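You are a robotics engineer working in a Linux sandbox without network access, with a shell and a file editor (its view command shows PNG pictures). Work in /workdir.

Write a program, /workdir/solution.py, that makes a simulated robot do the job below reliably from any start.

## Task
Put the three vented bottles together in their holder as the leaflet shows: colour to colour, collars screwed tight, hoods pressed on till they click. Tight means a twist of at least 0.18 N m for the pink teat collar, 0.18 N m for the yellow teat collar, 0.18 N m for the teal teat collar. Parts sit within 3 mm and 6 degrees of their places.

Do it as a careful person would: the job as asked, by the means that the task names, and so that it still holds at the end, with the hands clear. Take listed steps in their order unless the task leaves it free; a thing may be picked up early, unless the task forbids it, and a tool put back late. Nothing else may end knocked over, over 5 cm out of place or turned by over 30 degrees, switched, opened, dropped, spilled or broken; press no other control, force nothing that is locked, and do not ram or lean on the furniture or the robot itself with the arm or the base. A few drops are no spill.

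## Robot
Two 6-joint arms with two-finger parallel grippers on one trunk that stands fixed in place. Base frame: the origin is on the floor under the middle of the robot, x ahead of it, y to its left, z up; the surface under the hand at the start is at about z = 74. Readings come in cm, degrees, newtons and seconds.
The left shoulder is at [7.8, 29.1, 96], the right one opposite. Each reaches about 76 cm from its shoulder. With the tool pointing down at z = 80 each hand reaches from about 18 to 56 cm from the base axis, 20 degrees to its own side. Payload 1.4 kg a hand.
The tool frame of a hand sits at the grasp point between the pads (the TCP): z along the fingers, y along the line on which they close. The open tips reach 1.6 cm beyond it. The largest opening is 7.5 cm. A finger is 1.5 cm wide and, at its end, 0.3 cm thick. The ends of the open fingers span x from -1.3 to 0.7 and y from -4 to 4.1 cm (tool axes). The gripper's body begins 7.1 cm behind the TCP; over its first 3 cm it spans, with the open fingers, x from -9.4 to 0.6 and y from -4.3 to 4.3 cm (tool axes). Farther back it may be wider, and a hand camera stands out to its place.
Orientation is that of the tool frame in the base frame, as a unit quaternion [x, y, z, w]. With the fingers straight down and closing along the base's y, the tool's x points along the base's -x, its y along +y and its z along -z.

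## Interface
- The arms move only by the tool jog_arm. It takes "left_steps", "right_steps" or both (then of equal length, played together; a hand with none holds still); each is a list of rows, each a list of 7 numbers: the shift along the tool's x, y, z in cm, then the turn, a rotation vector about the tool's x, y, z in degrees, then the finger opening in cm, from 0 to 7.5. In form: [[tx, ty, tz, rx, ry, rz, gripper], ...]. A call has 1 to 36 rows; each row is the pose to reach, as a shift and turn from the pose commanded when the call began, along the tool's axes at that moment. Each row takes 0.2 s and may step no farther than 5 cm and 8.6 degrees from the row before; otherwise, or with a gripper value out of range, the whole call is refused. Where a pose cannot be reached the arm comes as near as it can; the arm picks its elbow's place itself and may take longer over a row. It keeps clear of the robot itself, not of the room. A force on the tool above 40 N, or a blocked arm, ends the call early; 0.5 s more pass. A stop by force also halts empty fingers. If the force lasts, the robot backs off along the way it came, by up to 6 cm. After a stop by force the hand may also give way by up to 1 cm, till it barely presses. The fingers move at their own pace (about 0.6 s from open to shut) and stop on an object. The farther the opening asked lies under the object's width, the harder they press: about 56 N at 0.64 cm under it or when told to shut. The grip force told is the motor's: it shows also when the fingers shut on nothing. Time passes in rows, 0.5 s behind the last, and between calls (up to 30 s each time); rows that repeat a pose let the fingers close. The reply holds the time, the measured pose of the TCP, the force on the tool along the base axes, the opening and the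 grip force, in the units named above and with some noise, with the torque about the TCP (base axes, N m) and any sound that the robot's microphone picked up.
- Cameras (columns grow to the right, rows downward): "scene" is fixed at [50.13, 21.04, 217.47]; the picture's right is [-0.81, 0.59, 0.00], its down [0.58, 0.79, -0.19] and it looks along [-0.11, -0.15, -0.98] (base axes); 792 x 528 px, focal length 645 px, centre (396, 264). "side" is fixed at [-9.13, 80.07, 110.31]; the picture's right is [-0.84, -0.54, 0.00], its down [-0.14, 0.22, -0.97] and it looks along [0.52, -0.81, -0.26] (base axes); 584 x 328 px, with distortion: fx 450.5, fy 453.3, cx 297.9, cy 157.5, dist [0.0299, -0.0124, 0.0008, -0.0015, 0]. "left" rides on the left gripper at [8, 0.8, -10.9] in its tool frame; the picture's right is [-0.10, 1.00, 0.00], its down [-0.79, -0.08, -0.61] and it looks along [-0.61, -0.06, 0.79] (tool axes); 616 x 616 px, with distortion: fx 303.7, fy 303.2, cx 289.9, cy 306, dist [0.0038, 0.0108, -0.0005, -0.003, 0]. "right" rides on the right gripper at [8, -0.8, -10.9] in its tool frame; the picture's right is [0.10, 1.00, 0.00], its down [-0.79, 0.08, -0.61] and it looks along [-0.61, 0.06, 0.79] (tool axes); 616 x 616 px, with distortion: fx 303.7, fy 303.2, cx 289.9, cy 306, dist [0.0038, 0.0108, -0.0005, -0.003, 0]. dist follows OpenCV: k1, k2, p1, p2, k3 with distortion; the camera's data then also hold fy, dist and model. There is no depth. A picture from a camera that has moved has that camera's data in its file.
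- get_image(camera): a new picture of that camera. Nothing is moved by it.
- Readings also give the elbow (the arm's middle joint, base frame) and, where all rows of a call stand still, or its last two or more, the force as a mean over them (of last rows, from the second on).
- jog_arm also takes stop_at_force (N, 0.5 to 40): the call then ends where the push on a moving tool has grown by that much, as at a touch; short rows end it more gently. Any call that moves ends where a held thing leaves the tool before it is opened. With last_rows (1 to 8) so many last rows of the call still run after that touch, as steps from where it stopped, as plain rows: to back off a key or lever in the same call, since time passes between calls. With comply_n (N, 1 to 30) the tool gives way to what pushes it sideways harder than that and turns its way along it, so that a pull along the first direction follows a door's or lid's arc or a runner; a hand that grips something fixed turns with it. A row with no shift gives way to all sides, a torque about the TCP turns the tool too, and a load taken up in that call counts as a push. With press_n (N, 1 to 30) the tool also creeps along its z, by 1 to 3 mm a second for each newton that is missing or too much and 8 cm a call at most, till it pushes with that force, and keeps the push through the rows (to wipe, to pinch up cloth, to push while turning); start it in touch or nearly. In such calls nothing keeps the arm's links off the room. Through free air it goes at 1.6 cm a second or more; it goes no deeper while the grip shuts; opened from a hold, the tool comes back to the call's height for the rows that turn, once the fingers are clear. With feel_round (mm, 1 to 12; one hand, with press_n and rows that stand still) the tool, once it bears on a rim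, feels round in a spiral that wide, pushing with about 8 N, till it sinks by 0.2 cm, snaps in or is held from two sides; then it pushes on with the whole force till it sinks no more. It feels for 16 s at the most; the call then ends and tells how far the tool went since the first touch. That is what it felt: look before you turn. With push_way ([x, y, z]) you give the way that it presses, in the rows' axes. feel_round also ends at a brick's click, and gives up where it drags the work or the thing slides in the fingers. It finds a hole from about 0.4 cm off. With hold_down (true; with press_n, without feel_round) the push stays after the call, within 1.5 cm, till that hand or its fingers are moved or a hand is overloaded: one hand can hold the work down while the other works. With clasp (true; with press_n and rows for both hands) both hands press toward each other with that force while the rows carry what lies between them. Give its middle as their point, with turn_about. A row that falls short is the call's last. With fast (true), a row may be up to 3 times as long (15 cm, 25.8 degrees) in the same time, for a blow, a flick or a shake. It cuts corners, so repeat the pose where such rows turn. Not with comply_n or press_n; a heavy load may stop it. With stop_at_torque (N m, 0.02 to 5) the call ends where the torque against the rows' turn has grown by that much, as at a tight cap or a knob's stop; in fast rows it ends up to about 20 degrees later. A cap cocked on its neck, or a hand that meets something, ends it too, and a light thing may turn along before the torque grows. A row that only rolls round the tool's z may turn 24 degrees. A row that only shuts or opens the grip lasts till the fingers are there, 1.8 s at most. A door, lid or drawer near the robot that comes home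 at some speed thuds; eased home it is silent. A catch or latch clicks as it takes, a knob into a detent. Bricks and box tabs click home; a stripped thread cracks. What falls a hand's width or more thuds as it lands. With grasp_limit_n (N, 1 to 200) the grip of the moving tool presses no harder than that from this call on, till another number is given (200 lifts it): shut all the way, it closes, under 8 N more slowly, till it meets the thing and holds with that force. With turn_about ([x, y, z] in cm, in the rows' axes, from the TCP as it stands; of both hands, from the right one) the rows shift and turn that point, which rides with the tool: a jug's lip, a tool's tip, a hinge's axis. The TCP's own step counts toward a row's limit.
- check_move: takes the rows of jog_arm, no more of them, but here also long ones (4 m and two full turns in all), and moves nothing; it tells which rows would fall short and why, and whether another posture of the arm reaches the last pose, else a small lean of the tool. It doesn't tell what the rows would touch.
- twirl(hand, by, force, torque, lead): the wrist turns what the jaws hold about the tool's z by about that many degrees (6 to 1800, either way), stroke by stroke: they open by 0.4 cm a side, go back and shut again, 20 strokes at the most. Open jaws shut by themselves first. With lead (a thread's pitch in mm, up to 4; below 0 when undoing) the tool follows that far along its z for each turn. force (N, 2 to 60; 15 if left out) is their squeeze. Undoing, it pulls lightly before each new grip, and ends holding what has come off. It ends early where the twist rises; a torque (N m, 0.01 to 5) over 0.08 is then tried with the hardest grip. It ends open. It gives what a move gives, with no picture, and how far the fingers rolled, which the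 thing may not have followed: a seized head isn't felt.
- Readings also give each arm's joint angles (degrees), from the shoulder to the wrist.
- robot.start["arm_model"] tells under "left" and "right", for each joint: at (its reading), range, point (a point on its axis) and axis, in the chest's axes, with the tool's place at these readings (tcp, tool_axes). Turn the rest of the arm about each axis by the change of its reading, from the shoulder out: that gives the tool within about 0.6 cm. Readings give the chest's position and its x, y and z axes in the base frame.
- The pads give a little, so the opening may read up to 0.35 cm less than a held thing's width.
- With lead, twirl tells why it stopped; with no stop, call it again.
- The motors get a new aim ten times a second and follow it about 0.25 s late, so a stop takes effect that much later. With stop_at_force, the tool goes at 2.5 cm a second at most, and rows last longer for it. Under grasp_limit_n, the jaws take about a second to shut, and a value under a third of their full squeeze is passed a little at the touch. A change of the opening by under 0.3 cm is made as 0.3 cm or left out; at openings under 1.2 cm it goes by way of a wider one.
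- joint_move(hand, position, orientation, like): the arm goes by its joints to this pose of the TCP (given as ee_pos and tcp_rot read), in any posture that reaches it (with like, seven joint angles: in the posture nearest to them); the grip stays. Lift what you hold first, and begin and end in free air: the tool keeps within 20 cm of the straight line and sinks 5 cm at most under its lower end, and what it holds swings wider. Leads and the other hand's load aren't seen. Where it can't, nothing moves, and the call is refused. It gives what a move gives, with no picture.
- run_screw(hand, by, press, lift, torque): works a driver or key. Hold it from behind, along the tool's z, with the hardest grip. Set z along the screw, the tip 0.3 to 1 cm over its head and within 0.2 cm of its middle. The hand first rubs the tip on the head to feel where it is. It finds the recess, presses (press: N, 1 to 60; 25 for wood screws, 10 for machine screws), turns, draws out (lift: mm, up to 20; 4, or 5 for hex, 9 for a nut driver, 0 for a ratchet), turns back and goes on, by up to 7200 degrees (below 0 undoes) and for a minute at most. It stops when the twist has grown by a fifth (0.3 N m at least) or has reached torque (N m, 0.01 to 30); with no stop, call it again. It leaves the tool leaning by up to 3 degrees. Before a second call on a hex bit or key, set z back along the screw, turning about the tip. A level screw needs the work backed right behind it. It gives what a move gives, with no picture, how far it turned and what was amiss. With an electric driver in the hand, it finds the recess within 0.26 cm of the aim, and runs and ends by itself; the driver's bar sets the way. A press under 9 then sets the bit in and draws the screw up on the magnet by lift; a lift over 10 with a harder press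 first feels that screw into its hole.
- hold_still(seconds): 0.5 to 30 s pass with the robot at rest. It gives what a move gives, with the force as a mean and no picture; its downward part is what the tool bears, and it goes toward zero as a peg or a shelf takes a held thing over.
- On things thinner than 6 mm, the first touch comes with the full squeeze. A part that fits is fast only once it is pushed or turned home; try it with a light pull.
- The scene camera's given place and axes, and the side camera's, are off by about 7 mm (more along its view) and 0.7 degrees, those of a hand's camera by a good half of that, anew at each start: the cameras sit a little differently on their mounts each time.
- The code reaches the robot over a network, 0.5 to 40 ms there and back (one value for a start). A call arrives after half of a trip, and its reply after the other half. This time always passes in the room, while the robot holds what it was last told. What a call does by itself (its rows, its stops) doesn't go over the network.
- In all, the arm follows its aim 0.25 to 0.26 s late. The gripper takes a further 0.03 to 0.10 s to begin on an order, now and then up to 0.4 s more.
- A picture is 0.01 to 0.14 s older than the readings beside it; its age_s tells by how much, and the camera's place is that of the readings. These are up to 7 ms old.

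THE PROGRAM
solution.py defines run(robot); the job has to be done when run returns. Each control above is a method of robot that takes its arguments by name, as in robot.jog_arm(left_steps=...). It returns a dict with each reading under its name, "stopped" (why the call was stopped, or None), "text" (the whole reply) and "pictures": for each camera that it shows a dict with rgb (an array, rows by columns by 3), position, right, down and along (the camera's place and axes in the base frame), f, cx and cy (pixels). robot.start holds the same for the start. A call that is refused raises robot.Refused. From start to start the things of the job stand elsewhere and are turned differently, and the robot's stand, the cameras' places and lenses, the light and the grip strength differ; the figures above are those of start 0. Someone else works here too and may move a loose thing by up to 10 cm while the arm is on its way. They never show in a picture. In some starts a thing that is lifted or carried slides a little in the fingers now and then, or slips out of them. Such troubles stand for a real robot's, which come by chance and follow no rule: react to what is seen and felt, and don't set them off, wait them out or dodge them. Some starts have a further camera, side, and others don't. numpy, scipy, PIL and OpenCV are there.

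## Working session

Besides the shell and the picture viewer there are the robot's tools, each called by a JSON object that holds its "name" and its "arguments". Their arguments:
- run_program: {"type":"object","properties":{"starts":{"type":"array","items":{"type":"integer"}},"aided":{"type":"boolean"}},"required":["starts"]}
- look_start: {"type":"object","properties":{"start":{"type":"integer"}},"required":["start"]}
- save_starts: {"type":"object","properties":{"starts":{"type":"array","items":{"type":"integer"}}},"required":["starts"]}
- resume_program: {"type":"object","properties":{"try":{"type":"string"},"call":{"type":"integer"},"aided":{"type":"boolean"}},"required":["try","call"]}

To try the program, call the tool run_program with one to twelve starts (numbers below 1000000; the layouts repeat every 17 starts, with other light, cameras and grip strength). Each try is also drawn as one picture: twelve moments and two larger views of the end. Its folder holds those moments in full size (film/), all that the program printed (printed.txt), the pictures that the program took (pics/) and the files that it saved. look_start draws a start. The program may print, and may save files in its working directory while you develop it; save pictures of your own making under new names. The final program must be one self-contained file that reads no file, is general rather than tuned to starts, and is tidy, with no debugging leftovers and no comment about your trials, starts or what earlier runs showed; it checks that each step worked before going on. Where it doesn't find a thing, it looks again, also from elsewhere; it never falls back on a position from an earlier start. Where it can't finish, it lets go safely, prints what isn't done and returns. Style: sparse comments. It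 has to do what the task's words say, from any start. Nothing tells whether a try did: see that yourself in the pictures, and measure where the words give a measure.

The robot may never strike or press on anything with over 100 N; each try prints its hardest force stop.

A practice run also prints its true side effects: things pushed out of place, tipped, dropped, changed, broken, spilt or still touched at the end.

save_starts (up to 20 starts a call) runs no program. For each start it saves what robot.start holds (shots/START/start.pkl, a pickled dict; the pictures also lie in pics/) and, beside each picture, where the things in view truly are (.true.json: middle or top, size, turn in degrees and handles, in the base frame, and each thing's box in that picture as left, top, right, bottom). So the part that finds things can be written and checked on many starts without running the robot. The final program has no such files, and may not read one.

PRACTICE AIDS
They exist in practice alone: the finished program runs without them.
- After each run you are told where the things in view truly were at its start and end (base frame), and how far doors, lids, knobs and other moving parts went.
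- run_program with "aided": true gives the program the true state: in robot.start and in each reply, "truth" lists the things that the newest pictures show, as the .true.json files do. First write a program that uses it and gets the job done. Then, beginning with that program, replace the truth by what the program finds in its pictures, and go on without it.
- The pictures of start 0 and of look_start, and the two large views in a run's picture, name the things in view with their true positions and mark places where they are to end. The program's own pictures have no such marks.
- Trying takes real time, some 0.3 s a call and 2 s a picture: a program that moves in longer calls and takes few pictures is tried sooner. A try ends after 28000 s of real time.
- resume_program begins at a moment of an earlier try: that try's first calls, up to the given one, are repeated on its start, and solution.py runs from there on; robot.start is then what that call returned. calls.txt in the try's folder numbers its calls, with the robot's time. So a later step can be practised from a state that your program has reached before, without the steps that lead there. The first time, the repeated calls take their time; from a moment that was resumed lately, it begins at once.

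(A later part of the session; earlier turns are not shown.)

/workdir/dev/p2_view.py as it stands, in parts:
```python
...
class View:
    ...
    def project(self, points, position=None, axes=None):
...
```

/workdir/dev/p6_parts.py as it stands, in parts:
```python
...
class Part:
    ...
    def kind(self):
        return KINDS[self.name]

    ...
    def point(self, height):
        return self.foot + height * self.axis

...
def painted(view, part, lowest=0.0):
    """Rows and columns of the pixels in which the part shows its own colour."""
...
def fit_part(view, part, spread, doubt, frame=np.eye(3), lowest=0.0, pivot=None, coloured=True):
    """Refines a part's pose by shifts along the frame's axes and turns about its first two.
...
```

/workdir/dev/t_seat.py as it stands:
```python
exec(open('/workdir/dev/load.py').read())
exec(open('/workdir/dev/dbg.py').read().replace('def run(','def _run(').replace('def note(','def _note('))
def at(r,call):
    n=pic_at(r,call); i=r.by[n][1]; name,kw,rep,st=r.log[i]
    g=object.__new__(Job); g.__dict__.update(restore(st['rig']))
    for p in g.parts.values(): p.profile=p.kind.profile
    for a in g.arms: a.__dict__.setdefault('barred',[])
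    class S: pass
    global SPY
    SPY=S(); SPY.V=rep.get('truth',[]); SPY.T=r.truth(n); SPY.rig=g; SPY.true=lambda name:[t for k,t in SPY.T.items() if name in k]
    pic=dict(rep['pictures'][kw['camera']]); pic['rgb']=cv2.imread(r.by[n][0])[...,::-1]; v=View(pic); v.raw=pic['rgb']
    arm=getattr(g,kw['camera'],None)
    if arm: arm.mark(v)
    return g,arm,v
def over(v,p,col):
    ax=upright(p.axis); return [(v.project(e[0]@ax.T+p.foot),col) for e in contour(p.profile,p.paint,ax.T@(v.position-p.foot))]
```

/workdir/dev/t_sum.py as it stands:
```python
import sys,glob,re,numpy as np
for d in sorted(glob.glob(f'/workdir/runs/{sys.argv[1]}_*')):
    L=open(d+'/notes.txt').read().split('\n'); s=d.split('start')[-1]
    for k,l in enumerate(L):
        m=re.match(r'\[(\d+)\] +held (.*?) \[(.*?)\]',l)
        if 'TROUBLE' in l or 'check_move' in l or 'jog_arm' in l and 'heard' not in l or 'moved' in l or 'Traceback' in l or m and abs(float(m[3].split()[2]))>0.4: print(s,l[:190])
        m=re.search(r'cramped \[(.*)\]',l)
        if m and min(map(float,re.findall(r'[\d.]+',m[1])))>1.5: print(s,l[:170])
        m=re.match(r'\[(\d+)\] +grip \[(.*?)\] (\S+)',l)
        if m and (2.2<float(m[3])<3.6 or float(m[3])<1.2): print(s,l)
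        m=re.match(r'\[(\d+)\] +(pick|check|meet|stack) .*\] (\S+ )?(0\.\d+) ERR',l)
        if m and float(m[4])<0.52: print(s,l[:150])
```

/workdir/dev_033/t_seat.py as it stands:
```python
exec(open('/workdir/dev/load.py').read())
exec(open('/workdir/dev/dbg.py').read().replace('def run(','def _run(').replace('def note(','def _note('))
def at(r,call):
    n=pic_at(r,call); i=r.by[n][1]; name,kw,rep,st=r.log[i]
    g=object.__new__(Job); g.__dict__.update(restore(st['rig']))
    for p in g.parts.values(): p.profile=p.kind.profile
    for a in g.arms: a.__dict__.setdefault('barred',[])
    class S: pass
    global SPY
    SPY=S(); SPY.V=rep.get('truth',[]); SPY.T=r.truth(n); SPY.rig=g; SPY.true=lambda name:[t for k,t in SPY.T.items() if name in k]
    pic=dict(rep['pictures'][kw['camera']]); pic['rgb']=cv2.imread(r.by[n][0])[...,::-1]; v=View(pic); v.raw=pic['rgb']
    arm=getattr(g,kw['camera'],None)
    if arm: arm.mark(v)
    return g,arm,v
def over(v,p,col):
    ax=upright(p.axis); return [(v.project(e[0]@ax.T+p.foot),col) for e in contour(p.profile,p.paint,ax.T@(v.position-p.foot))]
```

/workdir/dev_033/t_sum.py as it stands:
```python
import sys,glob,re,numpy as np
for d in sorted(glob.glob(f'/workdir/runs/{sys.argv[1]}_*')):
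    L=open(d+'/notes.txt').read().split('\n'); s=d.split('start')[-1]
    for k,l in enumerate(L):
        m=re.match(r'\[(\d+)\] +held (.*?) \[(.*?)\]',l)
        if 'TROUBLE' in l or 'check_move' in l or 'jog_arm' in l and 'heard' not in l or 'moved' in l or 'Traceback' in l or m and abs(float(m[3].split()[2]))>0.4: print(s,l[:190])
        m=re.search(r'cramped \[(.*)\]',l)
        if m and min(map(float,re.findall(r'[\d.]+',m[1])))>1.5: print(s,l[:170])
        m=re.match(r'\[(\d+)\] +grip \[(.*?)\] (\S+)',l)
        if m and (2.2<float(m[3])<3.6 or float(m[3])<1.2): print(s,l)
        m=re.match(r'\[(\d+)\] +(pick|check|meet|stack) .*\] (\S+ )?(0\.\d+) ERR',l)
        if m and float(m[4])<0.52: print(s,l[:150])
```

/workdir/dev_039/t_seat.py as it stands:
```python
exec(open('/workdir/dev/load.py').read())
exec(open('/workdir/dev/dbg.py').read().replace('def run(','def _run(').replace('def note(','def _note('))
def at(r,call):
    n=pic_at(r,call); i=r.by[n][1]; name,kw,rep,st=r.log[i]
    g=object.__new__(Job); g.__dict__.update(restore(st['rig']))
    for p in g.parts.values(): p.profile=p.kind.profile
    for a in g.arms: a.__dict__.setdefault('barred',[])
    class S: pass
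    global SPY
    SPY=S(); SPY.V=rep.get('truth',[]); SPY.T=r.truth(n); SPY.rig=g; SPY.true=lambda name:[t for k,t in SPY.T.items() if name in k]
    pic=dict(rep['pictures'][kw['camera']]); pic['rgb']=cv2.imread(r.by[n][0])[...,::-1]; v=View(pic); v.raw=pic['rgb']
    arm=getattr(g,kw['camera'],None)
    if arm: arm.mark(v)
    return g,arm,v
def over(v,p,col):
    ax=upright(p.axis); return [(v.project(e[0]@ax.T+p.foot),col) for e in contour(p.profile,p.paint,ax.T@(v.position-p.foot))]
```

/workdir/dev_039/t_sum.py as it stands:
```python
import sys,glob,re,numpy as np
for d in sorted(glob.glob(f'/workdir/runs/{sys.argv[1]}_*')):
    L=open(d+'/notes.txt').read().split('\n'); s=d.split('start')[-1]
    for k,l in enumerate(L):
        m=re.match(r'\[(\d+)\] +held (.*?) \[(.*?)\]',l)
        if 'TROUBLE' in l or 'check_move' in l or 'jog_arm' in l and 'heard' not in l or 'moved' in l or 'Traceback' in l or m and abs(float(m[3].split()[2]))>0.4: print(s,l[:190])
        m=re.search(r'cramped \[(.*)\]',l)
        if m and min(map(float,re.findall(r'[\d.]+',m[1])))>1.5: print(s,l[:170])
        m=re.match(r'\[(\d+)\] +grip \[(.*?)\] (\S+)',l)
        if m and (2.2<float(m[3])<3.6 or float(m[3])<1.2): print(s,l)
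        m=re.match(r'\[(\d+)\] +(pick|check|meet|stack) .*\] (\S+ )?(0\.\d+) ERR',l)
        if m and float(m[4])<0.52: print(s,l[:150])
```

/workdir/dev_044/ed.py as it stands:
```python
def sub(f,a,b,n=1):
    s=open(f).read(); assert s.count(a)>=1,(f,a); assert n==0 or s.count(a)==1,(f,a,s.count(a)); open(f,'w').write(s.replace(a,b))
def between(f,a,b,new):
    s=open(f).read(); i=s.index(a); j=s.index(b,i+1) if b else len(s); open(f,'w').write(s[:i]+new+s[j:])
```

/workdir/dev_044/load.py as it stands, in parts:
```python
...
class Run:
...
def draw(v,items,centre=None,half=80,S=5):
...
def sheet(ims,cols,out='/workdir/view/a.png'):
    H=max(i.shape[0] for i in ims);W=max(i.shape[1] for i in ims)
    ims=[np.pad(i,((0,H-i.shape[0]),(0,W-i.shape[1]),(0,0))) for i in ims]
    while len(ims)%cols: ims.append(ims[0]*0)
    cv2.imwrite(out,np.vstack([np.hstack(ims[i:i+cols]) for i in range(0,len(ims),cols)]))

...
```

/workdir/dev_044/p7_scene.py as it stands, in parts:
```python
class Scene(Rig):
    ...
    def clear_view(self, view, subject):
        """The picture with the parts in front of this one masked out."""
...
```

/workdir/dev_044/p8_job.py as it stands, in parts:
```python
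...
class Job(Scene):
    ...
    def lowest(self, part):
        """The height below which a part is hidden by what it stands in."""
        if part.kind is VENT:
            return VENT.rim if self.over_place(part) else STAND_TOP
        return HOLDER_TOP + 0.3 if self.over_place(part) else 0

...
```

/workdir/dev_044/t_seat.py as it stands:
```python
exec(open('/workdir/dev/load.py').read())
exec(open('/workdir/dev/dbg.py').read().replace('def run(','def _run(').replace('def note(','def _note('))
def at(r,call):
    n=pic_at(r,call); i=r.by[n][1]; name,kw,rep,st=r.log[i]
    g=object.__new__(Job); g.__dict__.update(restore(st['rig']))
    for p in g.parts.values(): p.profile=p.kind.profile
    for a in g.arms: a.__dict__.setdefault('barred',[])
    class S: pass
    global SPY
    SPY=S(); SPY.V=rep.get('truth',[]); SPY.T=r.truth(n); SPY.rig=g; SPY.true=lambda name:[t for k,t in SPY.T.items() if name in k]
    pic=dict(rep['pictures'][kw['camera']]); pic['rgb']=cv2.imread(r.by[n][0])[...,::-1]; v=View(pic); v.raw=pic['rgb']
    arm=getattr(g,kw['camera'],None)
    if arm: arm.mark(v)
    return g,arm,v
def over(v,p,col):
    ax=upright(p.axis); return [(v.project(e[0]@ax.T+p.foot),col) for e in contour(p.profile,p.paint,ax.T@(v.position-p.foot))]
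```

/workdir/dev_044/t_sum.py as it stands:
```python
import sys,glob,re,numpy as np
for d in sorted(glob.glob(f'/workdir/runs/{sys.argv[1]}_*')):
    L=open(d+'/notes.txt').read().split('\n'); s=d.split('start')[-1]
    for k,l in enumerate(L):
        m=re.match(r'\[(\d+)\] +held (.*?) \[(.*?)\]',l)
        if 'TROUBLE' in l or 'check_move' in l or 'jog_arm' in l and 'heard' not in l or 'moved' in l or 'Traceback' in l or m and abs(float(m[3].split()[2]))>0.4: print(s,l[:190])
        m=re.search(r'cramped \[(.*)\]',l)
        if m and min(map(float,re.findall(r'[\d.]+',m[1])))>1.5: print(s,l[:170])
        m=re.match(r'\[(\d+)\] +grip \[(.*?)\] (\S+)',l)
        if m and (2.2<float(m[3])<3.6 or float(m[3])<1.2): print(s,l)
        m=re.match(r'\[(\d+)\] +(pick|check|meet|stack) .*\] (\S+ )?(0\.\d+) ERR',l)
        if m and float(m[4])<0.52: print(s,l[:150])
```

{"name": "run_program", "arguments": {"starts": [134,140,141,142,144,146,147,148,149,150,151,153], "aided": true}}

```text
start 134: the program ran to its end; ended at 1144 s after 667 calls; force stops 0; side effects: none; picture: runs/045_start134/film.png
truly, at the start (base frame, cm): bottle holder middle [43.5, 0.2, 75.8], turned -62.0 degrees; pink vented bottle middle [39.7, 37.2, 79.2], turned -96.0 degrees; vent tube middle [49.2, 38.5, 80.2], turned -93.0 degrees; yellow vented bottle middle [38.5, 22.5, 79.2], turned -117.0 degrees; vent tube middle [48.9, 33.1, 80.2], turned -93.0 degrees; teal vented bottle middle [25.5, 27.8, 79.2], turned -41.0 degrees; vent tube middle [48.6, 27.6, 80.2], turned -93.0 degrees; pink teat collar middle [32.3, -34.2, 76.6], turned 21.0 degrees; pink bottle hood middle [51.8, -16.8, 76.3], turned 5.0 degrees; yellow teat collar middle [28.9, -14.5,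 76.6], turned -18.0 degrees; yellow bottle hood middle [49.5, -32.3, 76.3], turned -27.0 degrees; teal teat collar middle [32.6, -22.0, 76.6], turned -2.0 degrees; teal bottle hood middle [61.1, -22.7, 76.3], turned 22.0 degrees; drying stand middle [48.9, 33.1, 78.8], turned -93.0 degrees
truly, at the end (base frame, cm): bottle holder middle [43.5, 0.2, 75.8], turned -62.0 degrees; pink vented bottle middle [39.6, 7.2, 80.3], turned -149.0 degrees; vent tube middle [39.6, 7.2, 82.0], turned -145.0 degrees; yellow vented bottle middle [43.5, 0.1, 80.3], turned -156.0 degrees; vent tube middle [47.3, -6.9, 82.0], turned 154.0 degrees; teal vented bottle middle [47.3, -6.9, 80.3], turned -93.0 degrees; vent tube middle [43.5, 0.1, 82.0], turned -131.0 degrees; pink teat collar middle [39.6, 7.2, 86.9], turned -160.0 degrees; pink bottle hood middle [39.6, 7.2, 88.0], turned 66.0 degrees; yellow teat collar middle [43.5, 0.1, 86.9], turned 76.0 degrees; yellow bottle hood middle [43.5, 0.1, 88.0], turned 55.0 degrees; teal teat collar middle [47.3, -6.9, 86.9], turned 78.0 degrees; teal bottle hood middle [47.3, -6.9, 88.0], turned 84.0 degrees; drying stand middle [48.9, 33.3, 78.8], turned -93.0 degrees
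All three bottles are put together.

start 140: the program ran to its end; ended at 1116 s after 649 calls; force stops 0; side effects: none; picture: runs/045_start140/film.png
truly, at the start (base frame, cm): bottle holder middle [46.0, 1.9, 75.8], turned -60.0 degrees; pink vented bottle middle [39.8, 20.4, 79.2], turned -75.0 degrees; vent tube middle [55.2, 36.4, 80.2], turned -105.0 degrees; yellow vented bottle middle [36.0, 28.1, 79.2], turned -82.0 degrees; vent tube middle [53.8, 31.1, 80.2], turned -105.0 degrees; teal vented bottle middle [28.3, 41.2, 79.2], turned -102.0 degrees; vent tube middle [52.3, 25.8, 80.2], turned -105.0 degrees; pink teat collar middle [31.4, -34.8, 76.6], turned 14.0 degrees; pink bottle hood middle [51.0, -18.3, 76.3], turned 9.0 degrees; yellow teat collar middle [29.1, -12.0, 76.6], turned -24.0 degrees; yellow bottle hood middle [52.4, -36.1, 76.3], turned -13.0 degrees; teal teat collar middle [36.0, -19.6, 76.6], turned 7.0 degrees; teal bottle hood middle [59.3, -21.5, 76.3], turned -23.0 degrees; drying stand middle [53.8, 31.1, 78.8], turned -105.0 degrees
truly, at the end (base frame, cm): bottle holder middle [46.0, 1.9, 75.8], turned -60.0 degrees; pink vented bottle middle [41.8, 8.8, 80.3], turned -105.0 degrees; vent tube middle [45.8, 1.8, 82.0], turned -161.0 degrees; yellow vented bottle middle [45.8, 1.9, 80.3], turned -118.0 degrees; vent tube middle [50.0, -4.9, 82.0], turned -52.0 degrees; teal vented bottle middle [50.0, -5.0, 80.3], turned -136.0 degrees; vent tube middle [41.9, 8.8, 82.0], turned -145.0 degrees; pink teat collar middle [41.8, 8.8, 86.9], turned -151.0 degrees; pink bottle hood middle [41.8, 8.8, 88.0], turned 82.0 degrees; yellow teat collar middle [45.8, 1.9, 86.9], turned 77.0 degrees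; yellow bottle hood middle [45.8, 1.9, 88.0], turned 72.0 degrees; teal teat collar middle [50.0, -5.0, 86.9], turned -122.0 degrees; teal bottle hood middle [50.0, -5.0, 88.0], turned 36.0 degrees; drying stand middle [53.7, 31.3, 78.8], turned -105.0 degrees
All three bottles are put together.

start 141: the program ran to its end; ended at 1113 s after 662 calls; force stops 0; side effects: none; picture: runs/045_start141/film.png
truly, at the start (base frame, cm): bottle holder middle [42.6, 4.7, 75.8], turned -97.0 degrees; pink vented bottle middle [36.6, 37.0, 79.2], turned -103.0 degrees; vent tube middle [48.6, 33.7, 80.2], turned -76.0 degrees; yellow vented bottle middle [25.0, 21.6, 79.2], turned -60.0 degrees; vent tube middle [50.0, 28.3, 80.2], turned -76.0 degrees; teal vented bottle middle [26.6, 35.7, 79.2], turned -59.0 degrees; vent tube middle [51.4, 23.0, 80.2], turned -76.0 degrees; pink teat collar middle [25.1, -35.2, 76.6], turned 37.0 degrees; pink bottle hood middle [54.4, -17.4, 76.3], turned 24.0 degrees; yellow teat collar middle [29.6, -13.3, 76.6], turned 7.0 degrees; yellow bottle hood middle [35.1, -29.3, 76.3], turned -1.0 degrees; teal teat collar middle [26.7, -21.7, 76.6], turned 5.0 degrees; teal bottle hood middle [54.8, -24.4, 76.3], turned 0.0 degrees; drying stand middle [50.0, 28.3, 78.8], turned -76.0 degrees; leaflet middle [70.3, 0.0, 87.3], turned -92.0 degrees
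truly, at the end (base frame, cm): bottle holder middle [42.6, 4.7, 75.8], turned -97.0 degrees; pink vented bottle middle [43.5, 12.6, 80.3], turned 124.0 degrees; vent tube middle [41.5, -3.3, 82.0], turned -117.0 degrees; yellow vented bottle middle [42.5, 4.7, 80.3], turned -109.0 degrees; vent tube middle [42.4, 4.6, 82.0], turned -154.0 degrees; teal vented bottle middle [41.5, -3.3, 80.3], turned -178.0 degrees; vent tube middle [43.6, 12.5, 82.0], turned -158.0 degrees; pink teat collar middle [43.5, 12.6, 86.9], turned -145.0 degrees; pink bottle hood middle [43.5, 12.6, 88.0], turned 0.0 degrees; yellow teat collar middle [42.5, 4.7, 86.9], turned 66.0 degrees; yellow bottle hood middle [42.5, 4.7, 88.0], turned 52.0 degrees; teal teat collar middle [41.5, -3.3, 86.9], turned 99.0 degrees; teal bottle hood middle [41.5, -3.3, 88.0], turned 28.0 degrees; drying stand middle [49.9, 28.4, 78.8], turned -76.0 degrees
All three bottles are put together.

start 142: the program ran to its end; ended at 1165 s after 697 calls; force stops 0; side effects: none; picture: runs/045_start142/film.png
truly, at the start (base frame, cm): bottle holder middle [41.8, 6.3, 75.8], turned -60.0 degrees; pink vented bottle middle [39.0, 26.1, 79.2], turned -108.0 degrees; vent tube middle [49.7, 42.9, 80.2], turned -86.0 degrees; yellow vented bottle middle [23.8, 22.7, 79.2], turned -69.0 degrees; vent tube middle [50.1, 37.5, 80.2], turned -86.0 degrees; teal vented bottle middle [25.6, 33.9, 79.2], turned -44.0 degrees; vent tube middle [50.6, 32.0, 80.2], turned -86.0 degrees; pink teat collar middle [31.8, -33.1, 76.6], turned 16.0 degrees; pink bottle hood middle [38.6, -13.4, 76.3], turned -12.0 degrees; yellow teat collar middle [29.9, -15.7, 76.6], turned -18.0 degrees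; yellow bottle hood middle [48.8, -32.4, 76.3], turned 30.0 degrees; teal teat collar middle [33.5, -23.8, 76.6], turned 37.0 degrees; teal bottle hood middle [46.8, -14.0, 76.3], turned -11.0 degrees; drying stand middle [50.1, 37.5, 78.8], turned -86.0 degrees
truly, at the end (base frame, cm): bottle holder middle [41.8, 6.3, 75.8], turned -60.0 degrees; pink vented bottle middle [38.0, 13.3, 80.3], turned -175.0 degrees; vent tube middle [45.7, -0.6, 82.0], turned -71.0 degrees; yellow vented bottle middle [41.8, 6.2, 80.3], turned -40.0 degrees; vent tube middle [38.0, 13.3, 82.0], turned -170.0 degrees; teal vented bottle middle [45.7, -0.6, 80.3], turned -121.0 degrees; vent tube middle [41.8, 6.1, 82.0], turned -164.0 degrees; pink teat collar middle [38.0, 13.3, 86.9], turned -159.0 degrees; pink bottle hood middle [38.0, 13.3, 88.0], turned 45.0 degrees; yellow teat collar middle [41.8, 6.2, 86.9], turned 78.0 degrees; yellow bottle hood middle [41.8, 6.2, 88.0], turned 110.0 degrees; teal teat collar middle [45.7, -0.6, 86.9], turned -131.0 degrees; teal bottle hood middle [45.7, -0.6, 88.0], turned 44.0 degrees; drying stand middle [49.9, 37.5, 78.8], turned -87.0 degrees
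All three bottles are put together.

start 144: the program ran to its end; ended at 1080 s after 639 calls; force stops 0; side effects: none; picture: runs/045_start144/film.png
truly, at the start (base frame, cm): bottle holder middle [41.9, -0.3, 75.8], turned -88.0 degrees; pink vented bottle middle [43.1, 23.5, 79.2], turned -150.0 degrees; vent tube middle [55.0, 36.8, 80.2], turned -98.0 degrees; yellow vented bottle middle [33.3, 26.1, 79.2], turned -114.0 degrees; vent tube middle [54.2, 31.3, 80.2], turned -98.0 degrees; teal vented bottle middle [32.8, 35.8, 79.2], turned -85.0 degrees; vent tube middle [53.4, 25.9, 80.2], turned -98.0 degrees; pink teat collar middle [31.3, -35.5, 76.6], turned 35.0 degrees; pink bottle hood middle [39.4, -18.7, 76.3], turned -17.0 degrees; yellow teat collar middle [29.6, -14.6, 76.6], turned -18.0 degrees; yellow bottle hood middle [42.2, -26.9, 76.3], turned -19.0 degrees; teal teat collar middle [31.9, -25.8, 76.6], turned -28.0 degrees; teal bottle hood middle [52.3, -27.5, 76.3], turned -14.0 degrees; drying stand middle [54.2, 31.3, 78.8], turned -98.0 degrees
truly, at the end (base frame, cm): bottle holder middle [41.9, -0.3, 75.8], turned -88.0 degrees; pink vented bottle middle [41.5, 7.7, 80.3], turned 120.0 degrees; vent tube middle [41.4, 7.8, 82.0], turned 177.0 degrees; yellow vented bottle middle [41.8, -0.2, 80.3], turned 157.0 degrees; vent tube middle [42.3, -8.2, 82.0], turned 169.0 degrees; teal vented bottle middle [42.2, -8.2, 80.3], turned -118.0 degrees; vent tube middle [41.9, -0.2, 82.0], turned -178.0 degrees; pink teat collar middle [41.5, 7.7, 86.9], turned -169.0 degrees; pink bottle hood middle [41.5, 7.7, 88.0], turned 40.0 degrees; yellow teat collar middle [41.8, -0.2, 86.9], turned 56.0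 degrees; yellow bottle hood middle [41.8, -0.2, 88.0], turned 21.0 degrees; teal teat collar middle [42.2, -8.2, 86.9], turned 135.0 degrees; teal bottle hood middle [42.2, -8.2, 88.0], turned 23.0 degrees; drying stand middle [54.0, 31.5, 78.8], turned -98.0 degrees
All three bottles are put together.

start 146: the program ran to its end; ended at 1122 s after 658 calls; force stops 0; side effects: none; picture: runs/045_start146/film.png
truly, at the start (base frame, cm): bottle holder middle [41.1, 3.3, 75.8], turned -85.0 degrees; pink vented bottle middle [42.7, 29.6, 79.2], turned -110.0 degrees; vent tube middle [52.1, 38.6, 80.2], turned -91.0 degrees; yellow vented bottle middle [34.5, 23.6, 79.2], turned -122.0 degrees; vent tube middle [52.0, 33.1, 80.2], turned -91.0 degrees; teal vented bottle middle [30.4, 36.6, 79.2], turned -41.0 degrees; vent tube middle [52.0, 27.6, 80.2], turned -91.0 degrees; pink teat collar middle [25.2, -28.8, 76.6], turned 9.0 degrees; pink bottle hood middle [50.6, -11.8, 76.3], turned -2.0 degrees; yellow teat collar middle [27.6, -13.9, 76.6], turned -23.0 degrees; yellow bottle hood middle [44.7, -32.7, 76.3], turned 23.0 degrees; teal teat collar middle [37.0, -18.0, 76.6], turned -34.0 degrees; teal bottle hood middle [54.6, -24.0, 76.3], turned 19.0 degrees; drying stand middle [52.0, 33.1, 78.8], turned -91.0 degrees
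truly, at the end (base frame, cm): bottle holder middle [41.1, 3.3, 75.8], turned -85.0 degrees; pink vented bottle middle [40.2, 11.3, 80.3], turned 157.0 degrees; vent tube middle [40.9, 3.3, 82.0], turned 176.0 degrees; yellow vented bottle middle [41.0, 3.3, 80.3], turned 148.0 degrees; vent tube middle [41.7, -4.6, 82.0], turned 165.0 degrees; teal vented bottle middle [41.8, -4.6, 80.3], turned -119.0 degrees; vent tube middle [40.3, 11.4, 82.0], turned -159.0 degrees; pink teat collar middle [40.2, 11.3, 86.9], turned 60.0 degrees; pink bottle hood middle [40.2, 11.3, 88.0], turned 50.0 degrees; yellow teat collar middle [41.0, 3.3, 86.9], turned 42.0 degrees; yellow bottle hood middle [41.0, 3.3, 88.0], turned 81.0 degrees; teal teat collar middle [41.8, -4.6, 86.9], turned 118.0 degrees; teal bottle hood middle [41.8, -4.6, 88.0], turned 58.0 degrees; drying stand middle [51.9, 33.3, 78.8], turned -90.0 degrees
All three bottles are put together.

start 147: the program ran to its end; ended at 1134 s after 672 calls; force stops 0; side effects: none; picture: runs/045_start147/film.png
truly, at the start (base frame, cm): bottle holder middle [37.4, 3.8, 75.8], turned -101.0 degrees; pink vented bottle middle [43.2, 35.8, 79.2], turned -133.0 degrees; vent tube middle [53.1, 38.7, 80.2], turned -78.0 degrees; yellow vented bottle middle [35.5, 21.0, 79.2], turned -81.0 degrees; vent tube middle [54.3, 33.3, 80.2], turned -78.0 degrees; teal vented bottle middle [29.6, 40.6, 79.2], turned -86.0 degrees; vent tube middle [55.5, 27.9, 80.2], turned -78.0 degrees; pink teat collar middle [41.8, -25.5, 76.6], turned -11.0 degrees; pink bottle hood middle [40.9, -15.4, 76.3], turned -5.0 degrees; yellow teat collar middle [26.4, -15.1, 76.6], turned 31.0 degrees;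 yellow bottle hood middle [48.9, -34.5, 76.3], turned -16.0 degrees; teal teat collar middle [22.6, -22.8, 76.6], turned 0.0 degrees; teal bottle hood middle [60.8, -13.8, 76.3], turned 13.0 degrees; drying stand middle [54.3, 33.3, 78.8], turned -78.0 degrees
truly, at the end (base frame, cm): bottle holder middle [37.4, 3.8, 75.8], turned -101.0 degrees; pink vented bottle middle [38.8, 11.7, 80.3], turned 93.0 degrees; vent tube middle [38.8, 11.7, 82.0], turned 178.0 degrees; yellow vented bottle middle [37.3, 3.8, 80.3], turned 162.0 degrees; vent tube middle [37.2, 3.7, 82.0], turned 131.0 degrees; teal vented bottle middle [35.9, -3.9, 80.3], turned -142.0 degrees; vent tube middle [35.9, -3.9, 82.0], turned -129.0 degrees; pink teat collar middle [38.8, 11.7, 86.9], turned 75.0 degrees; pink bottle hood middle [38.8, 11.7, 88.0], turned 14.0 degrees; yellow teat collar middle [37.3, 3.8, 86.9], turned 49.0 degrees; yellow bottle hood middle [37.3, 3.8, 88.0], turned 29.0 degrees; teal teat collar middle [35.9, -3.9, 86.9], turned 177.0 degrees; teal bottle hood middle [35.9, -3.9, 88.0], turned 39.0 degrees; drying stand middle [54.1, 33.4, 78.8], turned -78.0 degrees
All three bottles are put together.

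start 148: the program ran to its end; ended at 1136 s after 660 calls; force stops 0; side effects: none; picture: runs/045_start148/film.png
truly, at the start (base frame, cm): bottle holder middle [44.2, 2.2, 75.8], turned -111.0 degrees; pink vented bottle middle [37.6, 37.0, 79.2], turned -96.0 degrees; vent tube middle [57.6, 34.3, 80.2], turned -96.0 degrees; yellow vented bottle middle [29.5, 25.3, 79.2], turned -110.0 degrees; vent tube middle [57.0, 28.8, 80.2], turned -96.0 degrees; teal vented bottle middle [30.3, 39.3, 79.2], turned -88.0 degrees; vent tube middle [56.4, 23.4, 80.2], turned -96.0 degrees; pink teat collar middle [28.4, -33.9, 76.6], turned -20.0 degrees; pink bottle hood middle [47.8, -16.0, 76.3], turned 15.0 degrees; yellow teat collar middle [32.4, -17.0, 76.6], turned 1.0 degrees; yellow bottle hood middle [46.4, -32.3, 76.3], turned -1.0 degrees; teal teat collar middle [36.7, -24.1, 76.6], turned -9.0 degrees; teal bottle hood middle [55.6, -26.3, 76.3], turned -16.0 degrees; drying stand middle [57.0, 28.8, 78.8], turned -96.0 degrees
truly, at the end (base frame, cm): bottle holder middle [44.2, 2.2, 75.8], turned -111.0 degrees; pink vented bottle middle [47.0, 9.7, 80.3], turned 110.0 degrees; vent tube middle [44.1, 2.1, 82.0], turned 136.0 degrees; yellow vented bottle middle [44.2, 2.1, 80.3], turned 131.0 degrees; vent tube middle [41.2, -5.3, 82.0], turned -136.0 degrees; teal vented bottle middle [41.2, -5.3, 80.3], turned -121.0 degrees; vent tube middle [47.0, 9.7, 82.0], turned 171.0 degrees; pink teat collar middle [47.0, 9.7, 86.9], turned 29.0 degrees; pink bottle hood middle [47.0, 9.7, 88.0], turned 42.0 degrees; yellow teat collar middle [44.2, 2.1, 86.9], turned 95.0 degrees; yellow bottle hood middle [44.2, 2.1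, 88.0], turned 38.0 degrees; teal teat collar middle [41.2, -5.3, 86.9], turned 106.0 degrees; teal bottle hood middle [41.2, -5.3, 88.0], turned 6.0 degrees; drying stand middle [56.7, 28.9, 78.8], turned -96.0 degrees
All three bottles are put together.

start 149: the program ran to its end; ended at 1162 s after 665 calls; force stops 0; side effects: none; picture: runs/045_start149/film.png
truly, at the start (base frame, cm): bottle holder middle [41.8, 5.5, 75.8], turned -108.0 degrees; pink vented bottle middle [42.1, 35.9, 79.2], turned -151.0 degrees; vent tube middle [59.0, 37.0, 80.2], turned -73.0 degrees; yellow vented bottle middle [33.0, 24.1, 79.2], turned -80.0 degrees; vent tube middle [60.6, 31.7, 80.2], turned -73.0 degrees; teal vented bottle middle [26.0, 32.3, 79.2], turned -44.0 degrees; vent tube middle [62.2, 26.5, 80.2], turned -73.0 degrees; pink teat collar middle [29.5, -31.6, 76.6], turned 13.0 degrees; pink bottle hood middle [50.0, -17.6, 76.3], turned 13.0 degrees; yellow teat collar middle [27.9, -16.4, 76.6], turned 9.0 degrees; yellow bottle hood middle [44.6, -35.9, 76.3], turned 38.0 degrees; teal teat collar middle [38.3, -18.4, 76.6], turned -28.0 degrees; teal bottle hood middle [40.6, -26.0, 76.3], turned 4.0 degrees; leaflet middle [69.4, -6.8, 87.3], turned -76.0 degrees
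truly, at the end (base frame, cm): bottle holder middle [41.8, 5.5, 75.8], turned -108.0 degrees; pink vented bottle middle [44.2, 13.1, 80.3], turned 133.0 degrees; vent tube middle [44.2, 13.1, 82.0], turned -91.0 degrees; yellow vented bottle middle [41.7, 5.5, 80.3], turned 130.0 degrees; vent tube middle [41.7, 5.5, 82.0], turned 154.0 degrees; teal vented bottle middle [39.3, -2.1, 80.3], turned 135.0 degrees; vent tube middle [39.3, -2.1, 82.0], turned 160.0 degrees; pink teat collar middle [44.2, 13.1, 86.9], turned 71.0 degrees; pink bottle hood middle [44.2, 13.1, 88.0], turned 58.0 degrees; yellow teat collar middle [41.7, 5.5, 86.9], turned 19.0 degrees; yellow bottle hood middle [41.7, 5.5, 88.0], turned 81.0 degrees; teal teat collar middle [39.3, -2.1, 86.9], turned 38.0 degrees; teal bottle hood middle [39.3, -2.1, 88.0], turned 25.0 degrees; drying stand middle [60.1, 31.9, 78.8], turned -74.0 degrees
All three bottles are put together.

start 150: the program ran to its end; ended at 1137 s after 680 calls; force stops 0; side effects: none; picture: runs/045_start150/film.png
truly, at the start (base frame, cm): bottle holder middle [38.7, 3.3, 75.8], turned -110.0 degrees; pink vented bottle middle [37.4, 35.3, 79.2], turned -127.0 degrees; vent tube middle [59.8, 38.9, 80.2], turned -118.0 degrees; yellow vented bottle middle [36.0, 21.0, 79.2], turned -93.0 degrees; vent tube middle [57.2, 34.1, 80.2], turned -118.0 degrees; teal vented bottle middle [28.7, 35.9, 79.2], turned -71.0 degrees; vent tube middle [54.6, 29.2, 80.2], turned -118.0 degrees; pink teat collar middle [26.7, -35.1, 76.6], turned 5.0 degrees; pink bottle hood middle [46.7, -14.1, 76.3], turned 33.0 degrees; yellow teat collar middle [36.4, -15.8, 76.6], turned 7.0 degrees; yellow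 bottle hood middle [33.6, -31.5, 76.3], turned -12.0 degrees; teal teat collar middle [24.0, -22.8, 76.6], turned 31.0 degrees; teal bottle hood middle [42.8, -23.3, 76.3], turned -24.0 degrees; drying stand middle [57.2, 34.1, 78.8], turned -118.0 degrees; leaflet middle [68.4, -1.1, 87.3], turned -98.0 degrees
truly, at the end (base frame, cm): bottle holder middle [38.7, 3.3, 75.8], turned -110.0 degrees; pink vented bottle middle [41.4, 10.9, 80.3], turned 80.0 degrees; vent tube middle [41.5, 11.0, 82.0], turned 132.0 degrees; yellow vented bottle middle [38.6, 3.4, 80.3], turned 142.0 degrees; vent tube middle [38.7, 3.3, 82.0], turned 116.0 degrees; teal vented bottle middle [36.1, -4.2, 80.3], turned -124.0 degrees; vent tube middle [36.1, -4.2, 82.0], turned -153.0 degrees; pink teat collar middle [41.4, 10.9, 86.9], turned 28.0 degrees; pink bottle hood middle [41.4, 10.9, 88.0], turned 51.0 degrees; yellow teat collar middle [38.6, 3.4, 86.9], turned 76.0 degrees; yellow bottle hood middle [38.6, 3.4, 88.0], turned 26.0 degrees; teal teat collar middle [36.1, -4.2, 86.9], turned 141.0 degrees; teal bottle hood middle [36.1, -4.2, 88.0], turned -5.0 degrees; drying stand middle [57.0, 34.1, 78.8], turned -118.0 degrees
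All three bottles are put together.

start 151: the program ran to its end; ended at 1099 s after 647 calls; force stops 0; side effects: none; picture: runs/045_start151/film.png
truly, at the start (base frame, cm): bottle holder middle [43.5, 0.2, 75.8], turned -62.0 degrees; pink vented bottle middle [39.7, 37.2, 79.2], turned -96.0 degrees; vent tube middle [49.2, 38.5, 80.2], turned -93.0 degrees; yellow vented bottle middle [38.5, 22.5, 79.2], turned -117.0 degrees; vent tube middle [48.9, 33.1, 80.2], turned -93.0 degrees; teal vented bottle middle [25.5, 27.8, 79.2], turned -41.0 degrees; vent tube middle [48.6, 27.6, 80.2], turned -93.0 degrees; pink teat collar middle [32.3, -34.2, 76.6], turned 21.0 degrees; pink bottle hood middle [51.8, -16.8, 76.3], turned 5.0 degrees; yellow teat collar middle [28.9, -14.5, 76.6], turned -18.0 degrees; yellow bottle hood middle [49.5, -32.3, 76.3], turned -27.0 degrees; teal teat collar middle [32.6, -22.0, 76.6], turned -2.0 degrees; teal bottle hood middle [61.1, -22.7, 76.3], turned 22.0 degrees; drying stand middle [48.9, 33.1, 78.8], turned -93.0 degrees; leaflet middle [74.4, 6.0, 87.3], turned -79.0 degrees
truly, at the end (base frame, cm): bottle holder middle [43.5, 0.2, 75.8], turned -62.0 degrees; pink vented bottle middle [39.6, 7.2, 80.3], turned -148.0 degrees; vent tube middle [39.6, 7.3, 82.0], turned -144.0 degrees; yellow vented bottle middle [43.4, 0.3, 80.3], turned -169.0 degrees; vent tube middle [47.2, -7.0, 82.0], turned 155.0 degrees; teal vented bottle middle [47.2, -6.9, 80.3], turned -101.0 degrees; vent tube middle [43.4, 0.4, 82.0], turned -145.0 degrees; pink teat collar middle [39.6, 7.2, 86.9], turned -163.0 degrees; pink bottle hood middle [39.6, 7.2, 88.0], turned 56.0 degrees; yellow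 teat collar middle [43.4, 0.3, 86.9], turned 54.0 degrees; yellow bottle hood middle [43.4, 0.3, 88.0], turned 54.0 degrees; teal teat collar middle [47.2, -6.9, 86.9], turned 69.0 degrees; teal bottle hood middle [47.2, -6.9, 88.0], turned 84.0 degrees; drying stand middle [48.9, 33.3, 78.8], turned -93.0 degrees
All three bottles are put together.

start 153: the program ran to its end; ended at 1197 s after 698 calls; force stops 0; side effects: none; picture: runs/045_start153/film.png
truly, at the start (base frame, cm): bottle holder middle [43.8, 3.2, 75.8], turned -118.0 degrees; pink vented bottle middle [38.4, 27.5, 79.2], turned -104.0 degrees; vent tube middle [47.6, 40.5, 80.2], turned -91.0 degrees; yellow vented bottle middle [26.8, 21.9, 79.2], turned -70.0 degrees; vent tube middle [47.6, 35.0, 80.2], turned -91.0 degrees; teal vented bottle middle [25.9, 36.5, 79.2], turned -63.0 degrees; vent tube middle [47.5, 29.5, 80.2], turned -91.0 degrees; pink teat collar middle [22.6, -25.9, 76.6], turned -4.0 degrees; pink bottle hood middle [42.6, -14.4, 76.3], turned -16.0 degrees; yellow teat collar middle [31.8, -15.1, 76.6], turned 30.0 degrees; yellow bottle hood middle [50.1, -35.3, 76.3], turned -37.0 degrees; teal teat collar middle [31.9, -26.9, 76.6], turned -22.0 degrees; teal bottle hood middle [52.9, -21.4, 76.3], turned 18.0 degrees; drying stand middle [47.6, 35.0, 78.8], turned -91.0 degrees; leaflet middle [68.9, 6.5, 87.3], turned -86.0 degrees
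truly, at the end (base frame, cm): bottle holder middle [43.8, 3.2, 75.8], turned -118.0 degrees; pink vented bottle middle [47.6, 10.2, 80.3], turned -171.0 degrees; vent tube middle [43.7, 3.3, 82.0], turned 123.0 degrees; yellow vented bottle middle [43.7, 3.3, 80.3], turned 178.0 degrees; vent tube middle [40.0, -3.9, 82.0], turned 138.0 degrees; teal vented bottle middle [40.1, -3.9, 80.3], turned 166.0 degrees; vent tube middle [47.6, 10.3, 82.0], turned -109.0 degrees; pink teat collar middle [47.6, 10.2, 86.9], turned 64.0 degrees; pink bottle hood middle [47.6, 10.2, 88.0], turned -24.0 degrees; yellow teat collar middle [43.7, 3.3, 86.9], turned 49.0 degrees; yellow bottle hood middle [43.7, 3.3, 88.0], turned 1.0 degrees; teal teat collar middle [40.1, -3.9, 86.9], turned 95.0 degrees; teal bottle hood middle [40.1, -3.9, 88.0], turned 26.0 degrees; drying stand middle [47.3, 35.1, 78.8], turned -91.0 degrees
All three bottles are put together.
```

```bash
cd /workdir/dev; python3 t_sum.py 045 | cut -c1-200 | head -70; echo; grep -h "held vent" /workdir/runs/045_start134/notes.txt | cut -c1-150
```

```text
134 [306]       held pink bottle [ 0.23  0.01 -1.41] [ 1.01 -0.48] [1.2, 1.65] ERR [ 0.13  0.1  -0.03] tilt 1
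141 [108]       held yellow bottle [ 0.03  0.01 -0.51] [-2.13 -0.6 ] [1.57, 1.47] ERR [0.02 0.03 0.03] tilt 2
142 [317]       way right [ 28. -40. 101.] cramped [(6.6), (9.7), (14.4), (19.6), (22.4), (23.7), (1.7)]
142 [421]       way right [ 28. -40. 101.] cramped [(7.1), (10.9), (16.2), (21.8), (25.1), (26.8), (1.9)]
144 [468]       way left [27.44 -1.23 94.72] cramped [(6.3), (7.4), (10.6), (17.2), (25.0), (29.6), (1.6)]
144 [480]       way left [ 28.  40. 101.] cramped [(8.0), (9.1), (12.3), (19.3), (27.2), (31.5), (1.9)]
146 [232]       moved pink collar [-0.15  5.46  0.19] 0.85 ERR [ 0.19 -0.12  0.17] tilt 0
146 [399]       way right [ 28. -40. 101.] cramped [(3.7), (6.1), (10.3), (15.4), (19.1), (22.2), (1.6)]
147 [493]       way left [25.4  -2.03 94.78] cramped [(10.8), (12.1), (13.8), (19.4), (26.5), (30.5), (1.8)]
147 [506]       way left [ 28.  40. 101.] cramped [(10.3), (11.7), (13.7), (19.1), (26.4), (30.5), (1.8)]
147 [511]       way left [13.   -4.29 97.  ] cramped [(30.1), (24.5), (24.7), (24.7), (24.7), (24.7), (25.4)]
147 [512] check_move left hand would fall short: row 18, 19, 20, 21, 22, 23, 24, (row 18: the arm would meet the other arm; short by 2.0 cm and 2.0 degrees; another posture of the arm reaches
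147 [513] check_move left hand would fall short: row 16, 17, 18, 19, 20, 21, 22, (row 16: the arm would meet the other arm; short by 2.1 cm and 2.0 degrees; another posture of the arm reaches
147 [514] check_move left hand would fall short: row 16, 17, 18, 19, 20, 21, 22, (row 16: the arm would meet the other arm; short by 2.1 cm and 2.0 degrees; another posture of the arm reaches
147 [515] check_move left hand would fall short: row 16, 17, 18, 19, 20, 21, 22, (row 16: the arm would meet the other arm; short by 2.1 cm and 2.0 degrees; another posture of the arm reaches
147 [516] check_move left hand would fall short: row 16, 17, 18, 19, 20, 21, 22, (row 16: the arm would meet the other arm; short by 2.1 cm and 2.0 degrees; another posture of the arm reaches
147 [517] check_move left hand would fall short: row 19, 20, 21, 22, 23, 24, 25 ((row 19: the arm would meet the other arm; short by 2.1 cm and 2.0 degrees; another posture of the arm reaches
147 [518] check_move left hand would fall short: row 17, 18, 19, 20, 21, 22, 23, (row 17: the arm would meet the other arm; short by 2.8 cm and 3.0 degrees; another posture of the arm reaches
147 [518]       way left [18.22 -1.45 94.  ] cramped [(20.5), (27.3), (32.8), (38.8), (40.9), (40.3), (20.1)]
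147 [519]       way left [13.1  -0.59 97.  ] cramped [(4.4), (7.0), (9.9), (12.9), (5.8), (5.8), (7.2)]
147 [520]       way left [18.73  1.3  94.  ] cramped [(5.0), (7.2), (10.5), (13.6), (14.9), (14.0), (13.6)]
148 [222]       moved pink collar [4.86 2.96 0.19] 0.87 ERR [ 0.63 -0.86  0.16] tilt 0
149 [229]       moved pink collar [-7.16 -7.33  0.26] 0.88 ERR [-0.22 -0.43  0.23] tilt 0
150 [195]    pick vent for the pink bottle [ 0.37  0.07 -0.2 ] 0.5 ERR [ 0.09  0.43 -0.18] tilt 0
150 [215]       held vent for the pink bottle [-0.26  0.    0.41] [0.68 0.06] [1.56, 1.08] ERR [ 0.13 -0.04  0.03] tilt 1
150 [516]       way left [21.61 -3.46 94.  ] cramped [(13.1), (19.7), (24.4), (28.6), (30.9), (8.6), (12.2)]
150 [517]       way left [16.48 -6.63 97.  ] cramped [(19.9), (15.0), (14.7), (14.7), (14.7), (14.7), (14.5)]
151 [294]       way right [ 28. -40. 101.] cramped [(7.0), (10.1), (14.3), (19.4), (22.2), (23.9), (1.8)]
151 [399]       held yellow bottle [ 0.22  0.   -0.83] [ 0.09 -0.08] [1.75, 1.65] ERR [-0.08 -0.01  0.07] tilt 0
153 [321]    pick yellow collar [ 0.11 -0.25 -0.41] 0.15 ERR [-0.49  0.88 -0.43] tilt 0

[156]       held vent for the teal bottle [-0.    0.    0.06] [ 0.97 -0.05] [1.4, 1.06] ERR [ 0.14 -0.09  0.1 ] tilt 1
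[161]       held vent for the teal bottle [-0.02  0.   -0.04] [0.28 0.06] [1.45, 1.34] ERR [ 0.08 -0.18  0.09] tilt 0
[183]       held vent for the yellow bottle [0.2  0.   0.09] [1.2 0.2] [1.5, 1.39] ERR [-0.02  0.    0.06] tilt 0
[189]       held vent for the yellow bottle [-0.03 -0.   -0.1 ] [-0.13  0.21] [1.47, 1.39] ERR [0.02 0.06 0.01] tilt 1
[213]       held vent for the pink bottle [0.09 0.   0.05] [ 0.5  -0.03] [1.62, 1.51] ERR [ 0.1  -0.01 -0.  ] tilt 0
[219]       held vent for the pink bottle [-0.04  0.    0.07] [-0.07  0.04] [1.55, 1.45] ERR [0.14 0.01 0.02] tilt 0
```

```bash
cd /workdir/dev; grep -A16 "MARK install collar yellow" /workdir/runs/045_start153/notes.txt | grep -v " at " | cut -c1-170; cat > t_a.py <<'E'
exec(open('/workdir/dev/t_seat.py').read())
ims=[]
for run,call,key in (('045_start153',321,('collar','yellow')),('045_start150',195,('vent','pink'))):
    r=Run(run); g,arm,v=at(r,call); p=g.parts[key]; w=g.clear_view(v,p); s=p
    for spread, doubt in (([1, 1, 0.08, 1, 1], 0.8), ([1, 1, 0.6, 0.5, 0.5], 0.3)):
        s,q=fit_part(w,s,spread,doubt,lowest=g.lowest(p)); print(s.foot-p.foot,q,fit_part(w,s,spread,doubt,lowest=g.lowest(p),coloured=False)[1],w.maps[p.paint][painted(w,s,g.lowest(p))].mean())
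    ims.append(draw(v,over(v,p,(0,255,0))+over(v,s,(0,0,255)),v.project(p.point(p.kind.pinch)),80,3))
    m=copy.copy(v); m.raw=(np.dstack([w.hidden,v.maps[p.paint],0*w.hidden])*255).astype(np.uint8); ims.append(draw(m,[],v.project(p.point(p.kind.pinch)),80,3))
sheet(ims,4)
E
python3 t_a.py
```

```text
[316] MARK install collar yellow
[316]    plan yellow collar right [ 0.53 33.4  30.    0.  ] 32.88 30.52
[317]       way left [ 28.  40. 101.] 101 [(0.0)]
[319]       way right [ 31.22 -13.7   82.22] 94 [(0.0)]
[321]    pick yellow collar [ 0.11 -0.25 -0.41] 0.15 ERR [-0.49  0.88 -0.43] tilt 0
[323]       way right [ 27. -24. 101.] 101 [(0.0)]
[326]       way right [ 28. -40. 101.] 101 [(0.0)]
[328]       way left [ 27.  -4. 101.] 101 [(0.0)]
[-0.14 -0.42 -0.  ] 0.14642588841287713 0.8473684210526315 0.59616256
[ 0.11 -0.25 -0.41] 0.15104166666666666 0.16145833333333334 0.610642
[ 0.11  0.06 -0.05] 0.6935483870967742 0.6833333333333333 0.9080231
[ 0.37  0.07 -0.2 ] 0.5 0.5588235294117647 0.96223485
```

View /workdir/view/a.png

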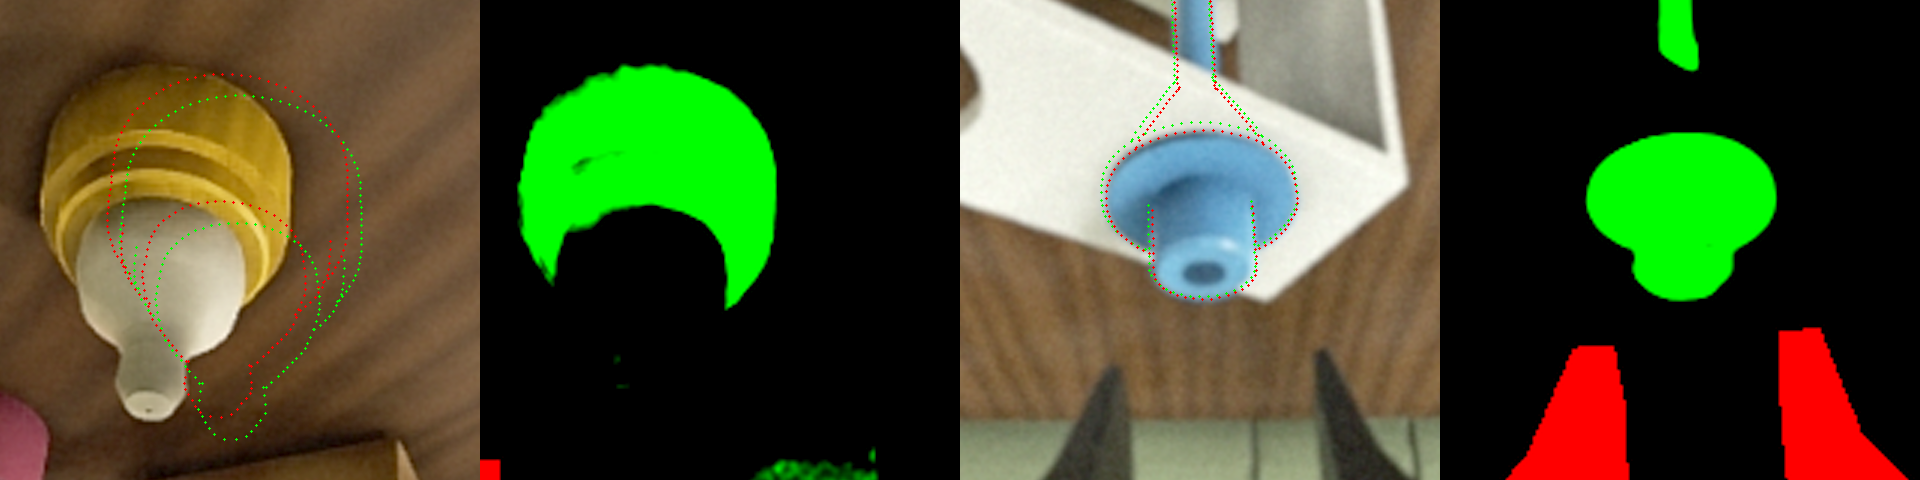

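```bash
cd /workdir/dev; cat > t_e.py <<'E'
from ed import *
sub('p8_job.py','''for spread, doubt in (([1, 1, 0.08, 1, 1], 0.8), ([1, 1, 0.6, 0.5, 0.5], 0.3)):''','''for spread, doubt in [([1, 1, 0.08, 1, 1], 0.8)] * 2 + [([1, 1, 0.6, 0.5, 0.5], 0.3)]:''')
E
python3 t_e.py; cat t_plan.py; echo -----; cat t_b.py
```

```text
exec(open('/workdir/dev/load.py').read())
import json,time
def truth(s):
    out={}
    for f in glob.glob(f'/workdir/shots/{s}/pics/*.true.json'):
        for v in json.load(open(f)).values():
            if isinstance(v,list):
                for t in v: out[(t['name'],tuple(t['centre']))]=t
    return list(out.values())
N={'bottle': '%s vented bottle', 'collar': '%s teat collar', 'hood': '%s bottle hood'}
def world(s):
    class R: start=pickle.load(open(f'/workdir/shots/{s}/start.pkl','rb'))
    g=Job(R); T=truth(s)+truth(s+17)
    h=[t for t in T if 'holder' in t['name']][0]; g.holder=np.r_[h['centre'][:2],h['yaw']]
    vents=sorted({tuple(t['centre'][:2]) for t in T if t['name']=='vent tube'})
    for (n,c),p in g.parts.items():
        if n=='vent':
            if vents: p.foot=np.r_[vents.pop(),VENT.rest]; g.stand.append(p.foot[:2])
        else:
            t=[t for t in T if t['name']==N[n]%c]
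            if t: p.foot=np.r_[t[0]['centre'][:2],TABLE]
    return g
if __name__=='__main__':
  for s in range(17):
    g=world(s); out=[]; t0=time.time()
    def note(*a): out.append(f"{a[1].name[0]}{a[1].colour[0]}:{a[2][0]} c{a[3][0]:.1f} o{a[3][1]-a[4]:.0f} l{a[3][2]:.0f}"+(f' OFF{a[3][3]}' if a[3][3] else ''))
    for step,p in g.steps():
        if step==g.install:
            if p.foot is not None:
                try: g.plan(p)
                except Trouble as e: out.append(f'FAIL {p} {p.foot}')
            p.placed=True; g.set_holder(g.holder)
    print(s,f'{time.time()-t0:.0f}s',*out,sep=' | ')
-----
__name__='x'
exec(open('/workdir/dev/t_plan.py').read())
from multiprocessing import Pool
def one(a):
    global note
    s,dx=a
    g=world(s); out=[]; t0=time.time()
    for arm in g.arms: arm.error[6]=dx
    def note(*a):
        if a[1].foot[0]<28: out.append(f"{a[1].name[0]}{a[1].colour[0]} {a[1].foot[:2]}:{a[2][0]} c{a[3][0]:.1f} o{a[3][1]-a[4]:.0f} l{a[3][2]:.0f}"+(f' OFF{a[3][3]}' if a[3][3] else ''))
    for step,p in g.steps():
        if step==g.install:
            if p.foot is not None and p.foot[0]<28:
                try: g.plan(p)
                except Trouble as e: out.append(f'FAIL {p} {p.foot}')
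            p.placed=True; g.set_holder(g.holder)
    return f'{s} {dx} {time.time()-t0:.0f}s '+' | '.join(out)
import multiprocessing as mp
for a in [(s,dx) for s in range(17) for dx in (-1,1.5)]: print(one(a))
```

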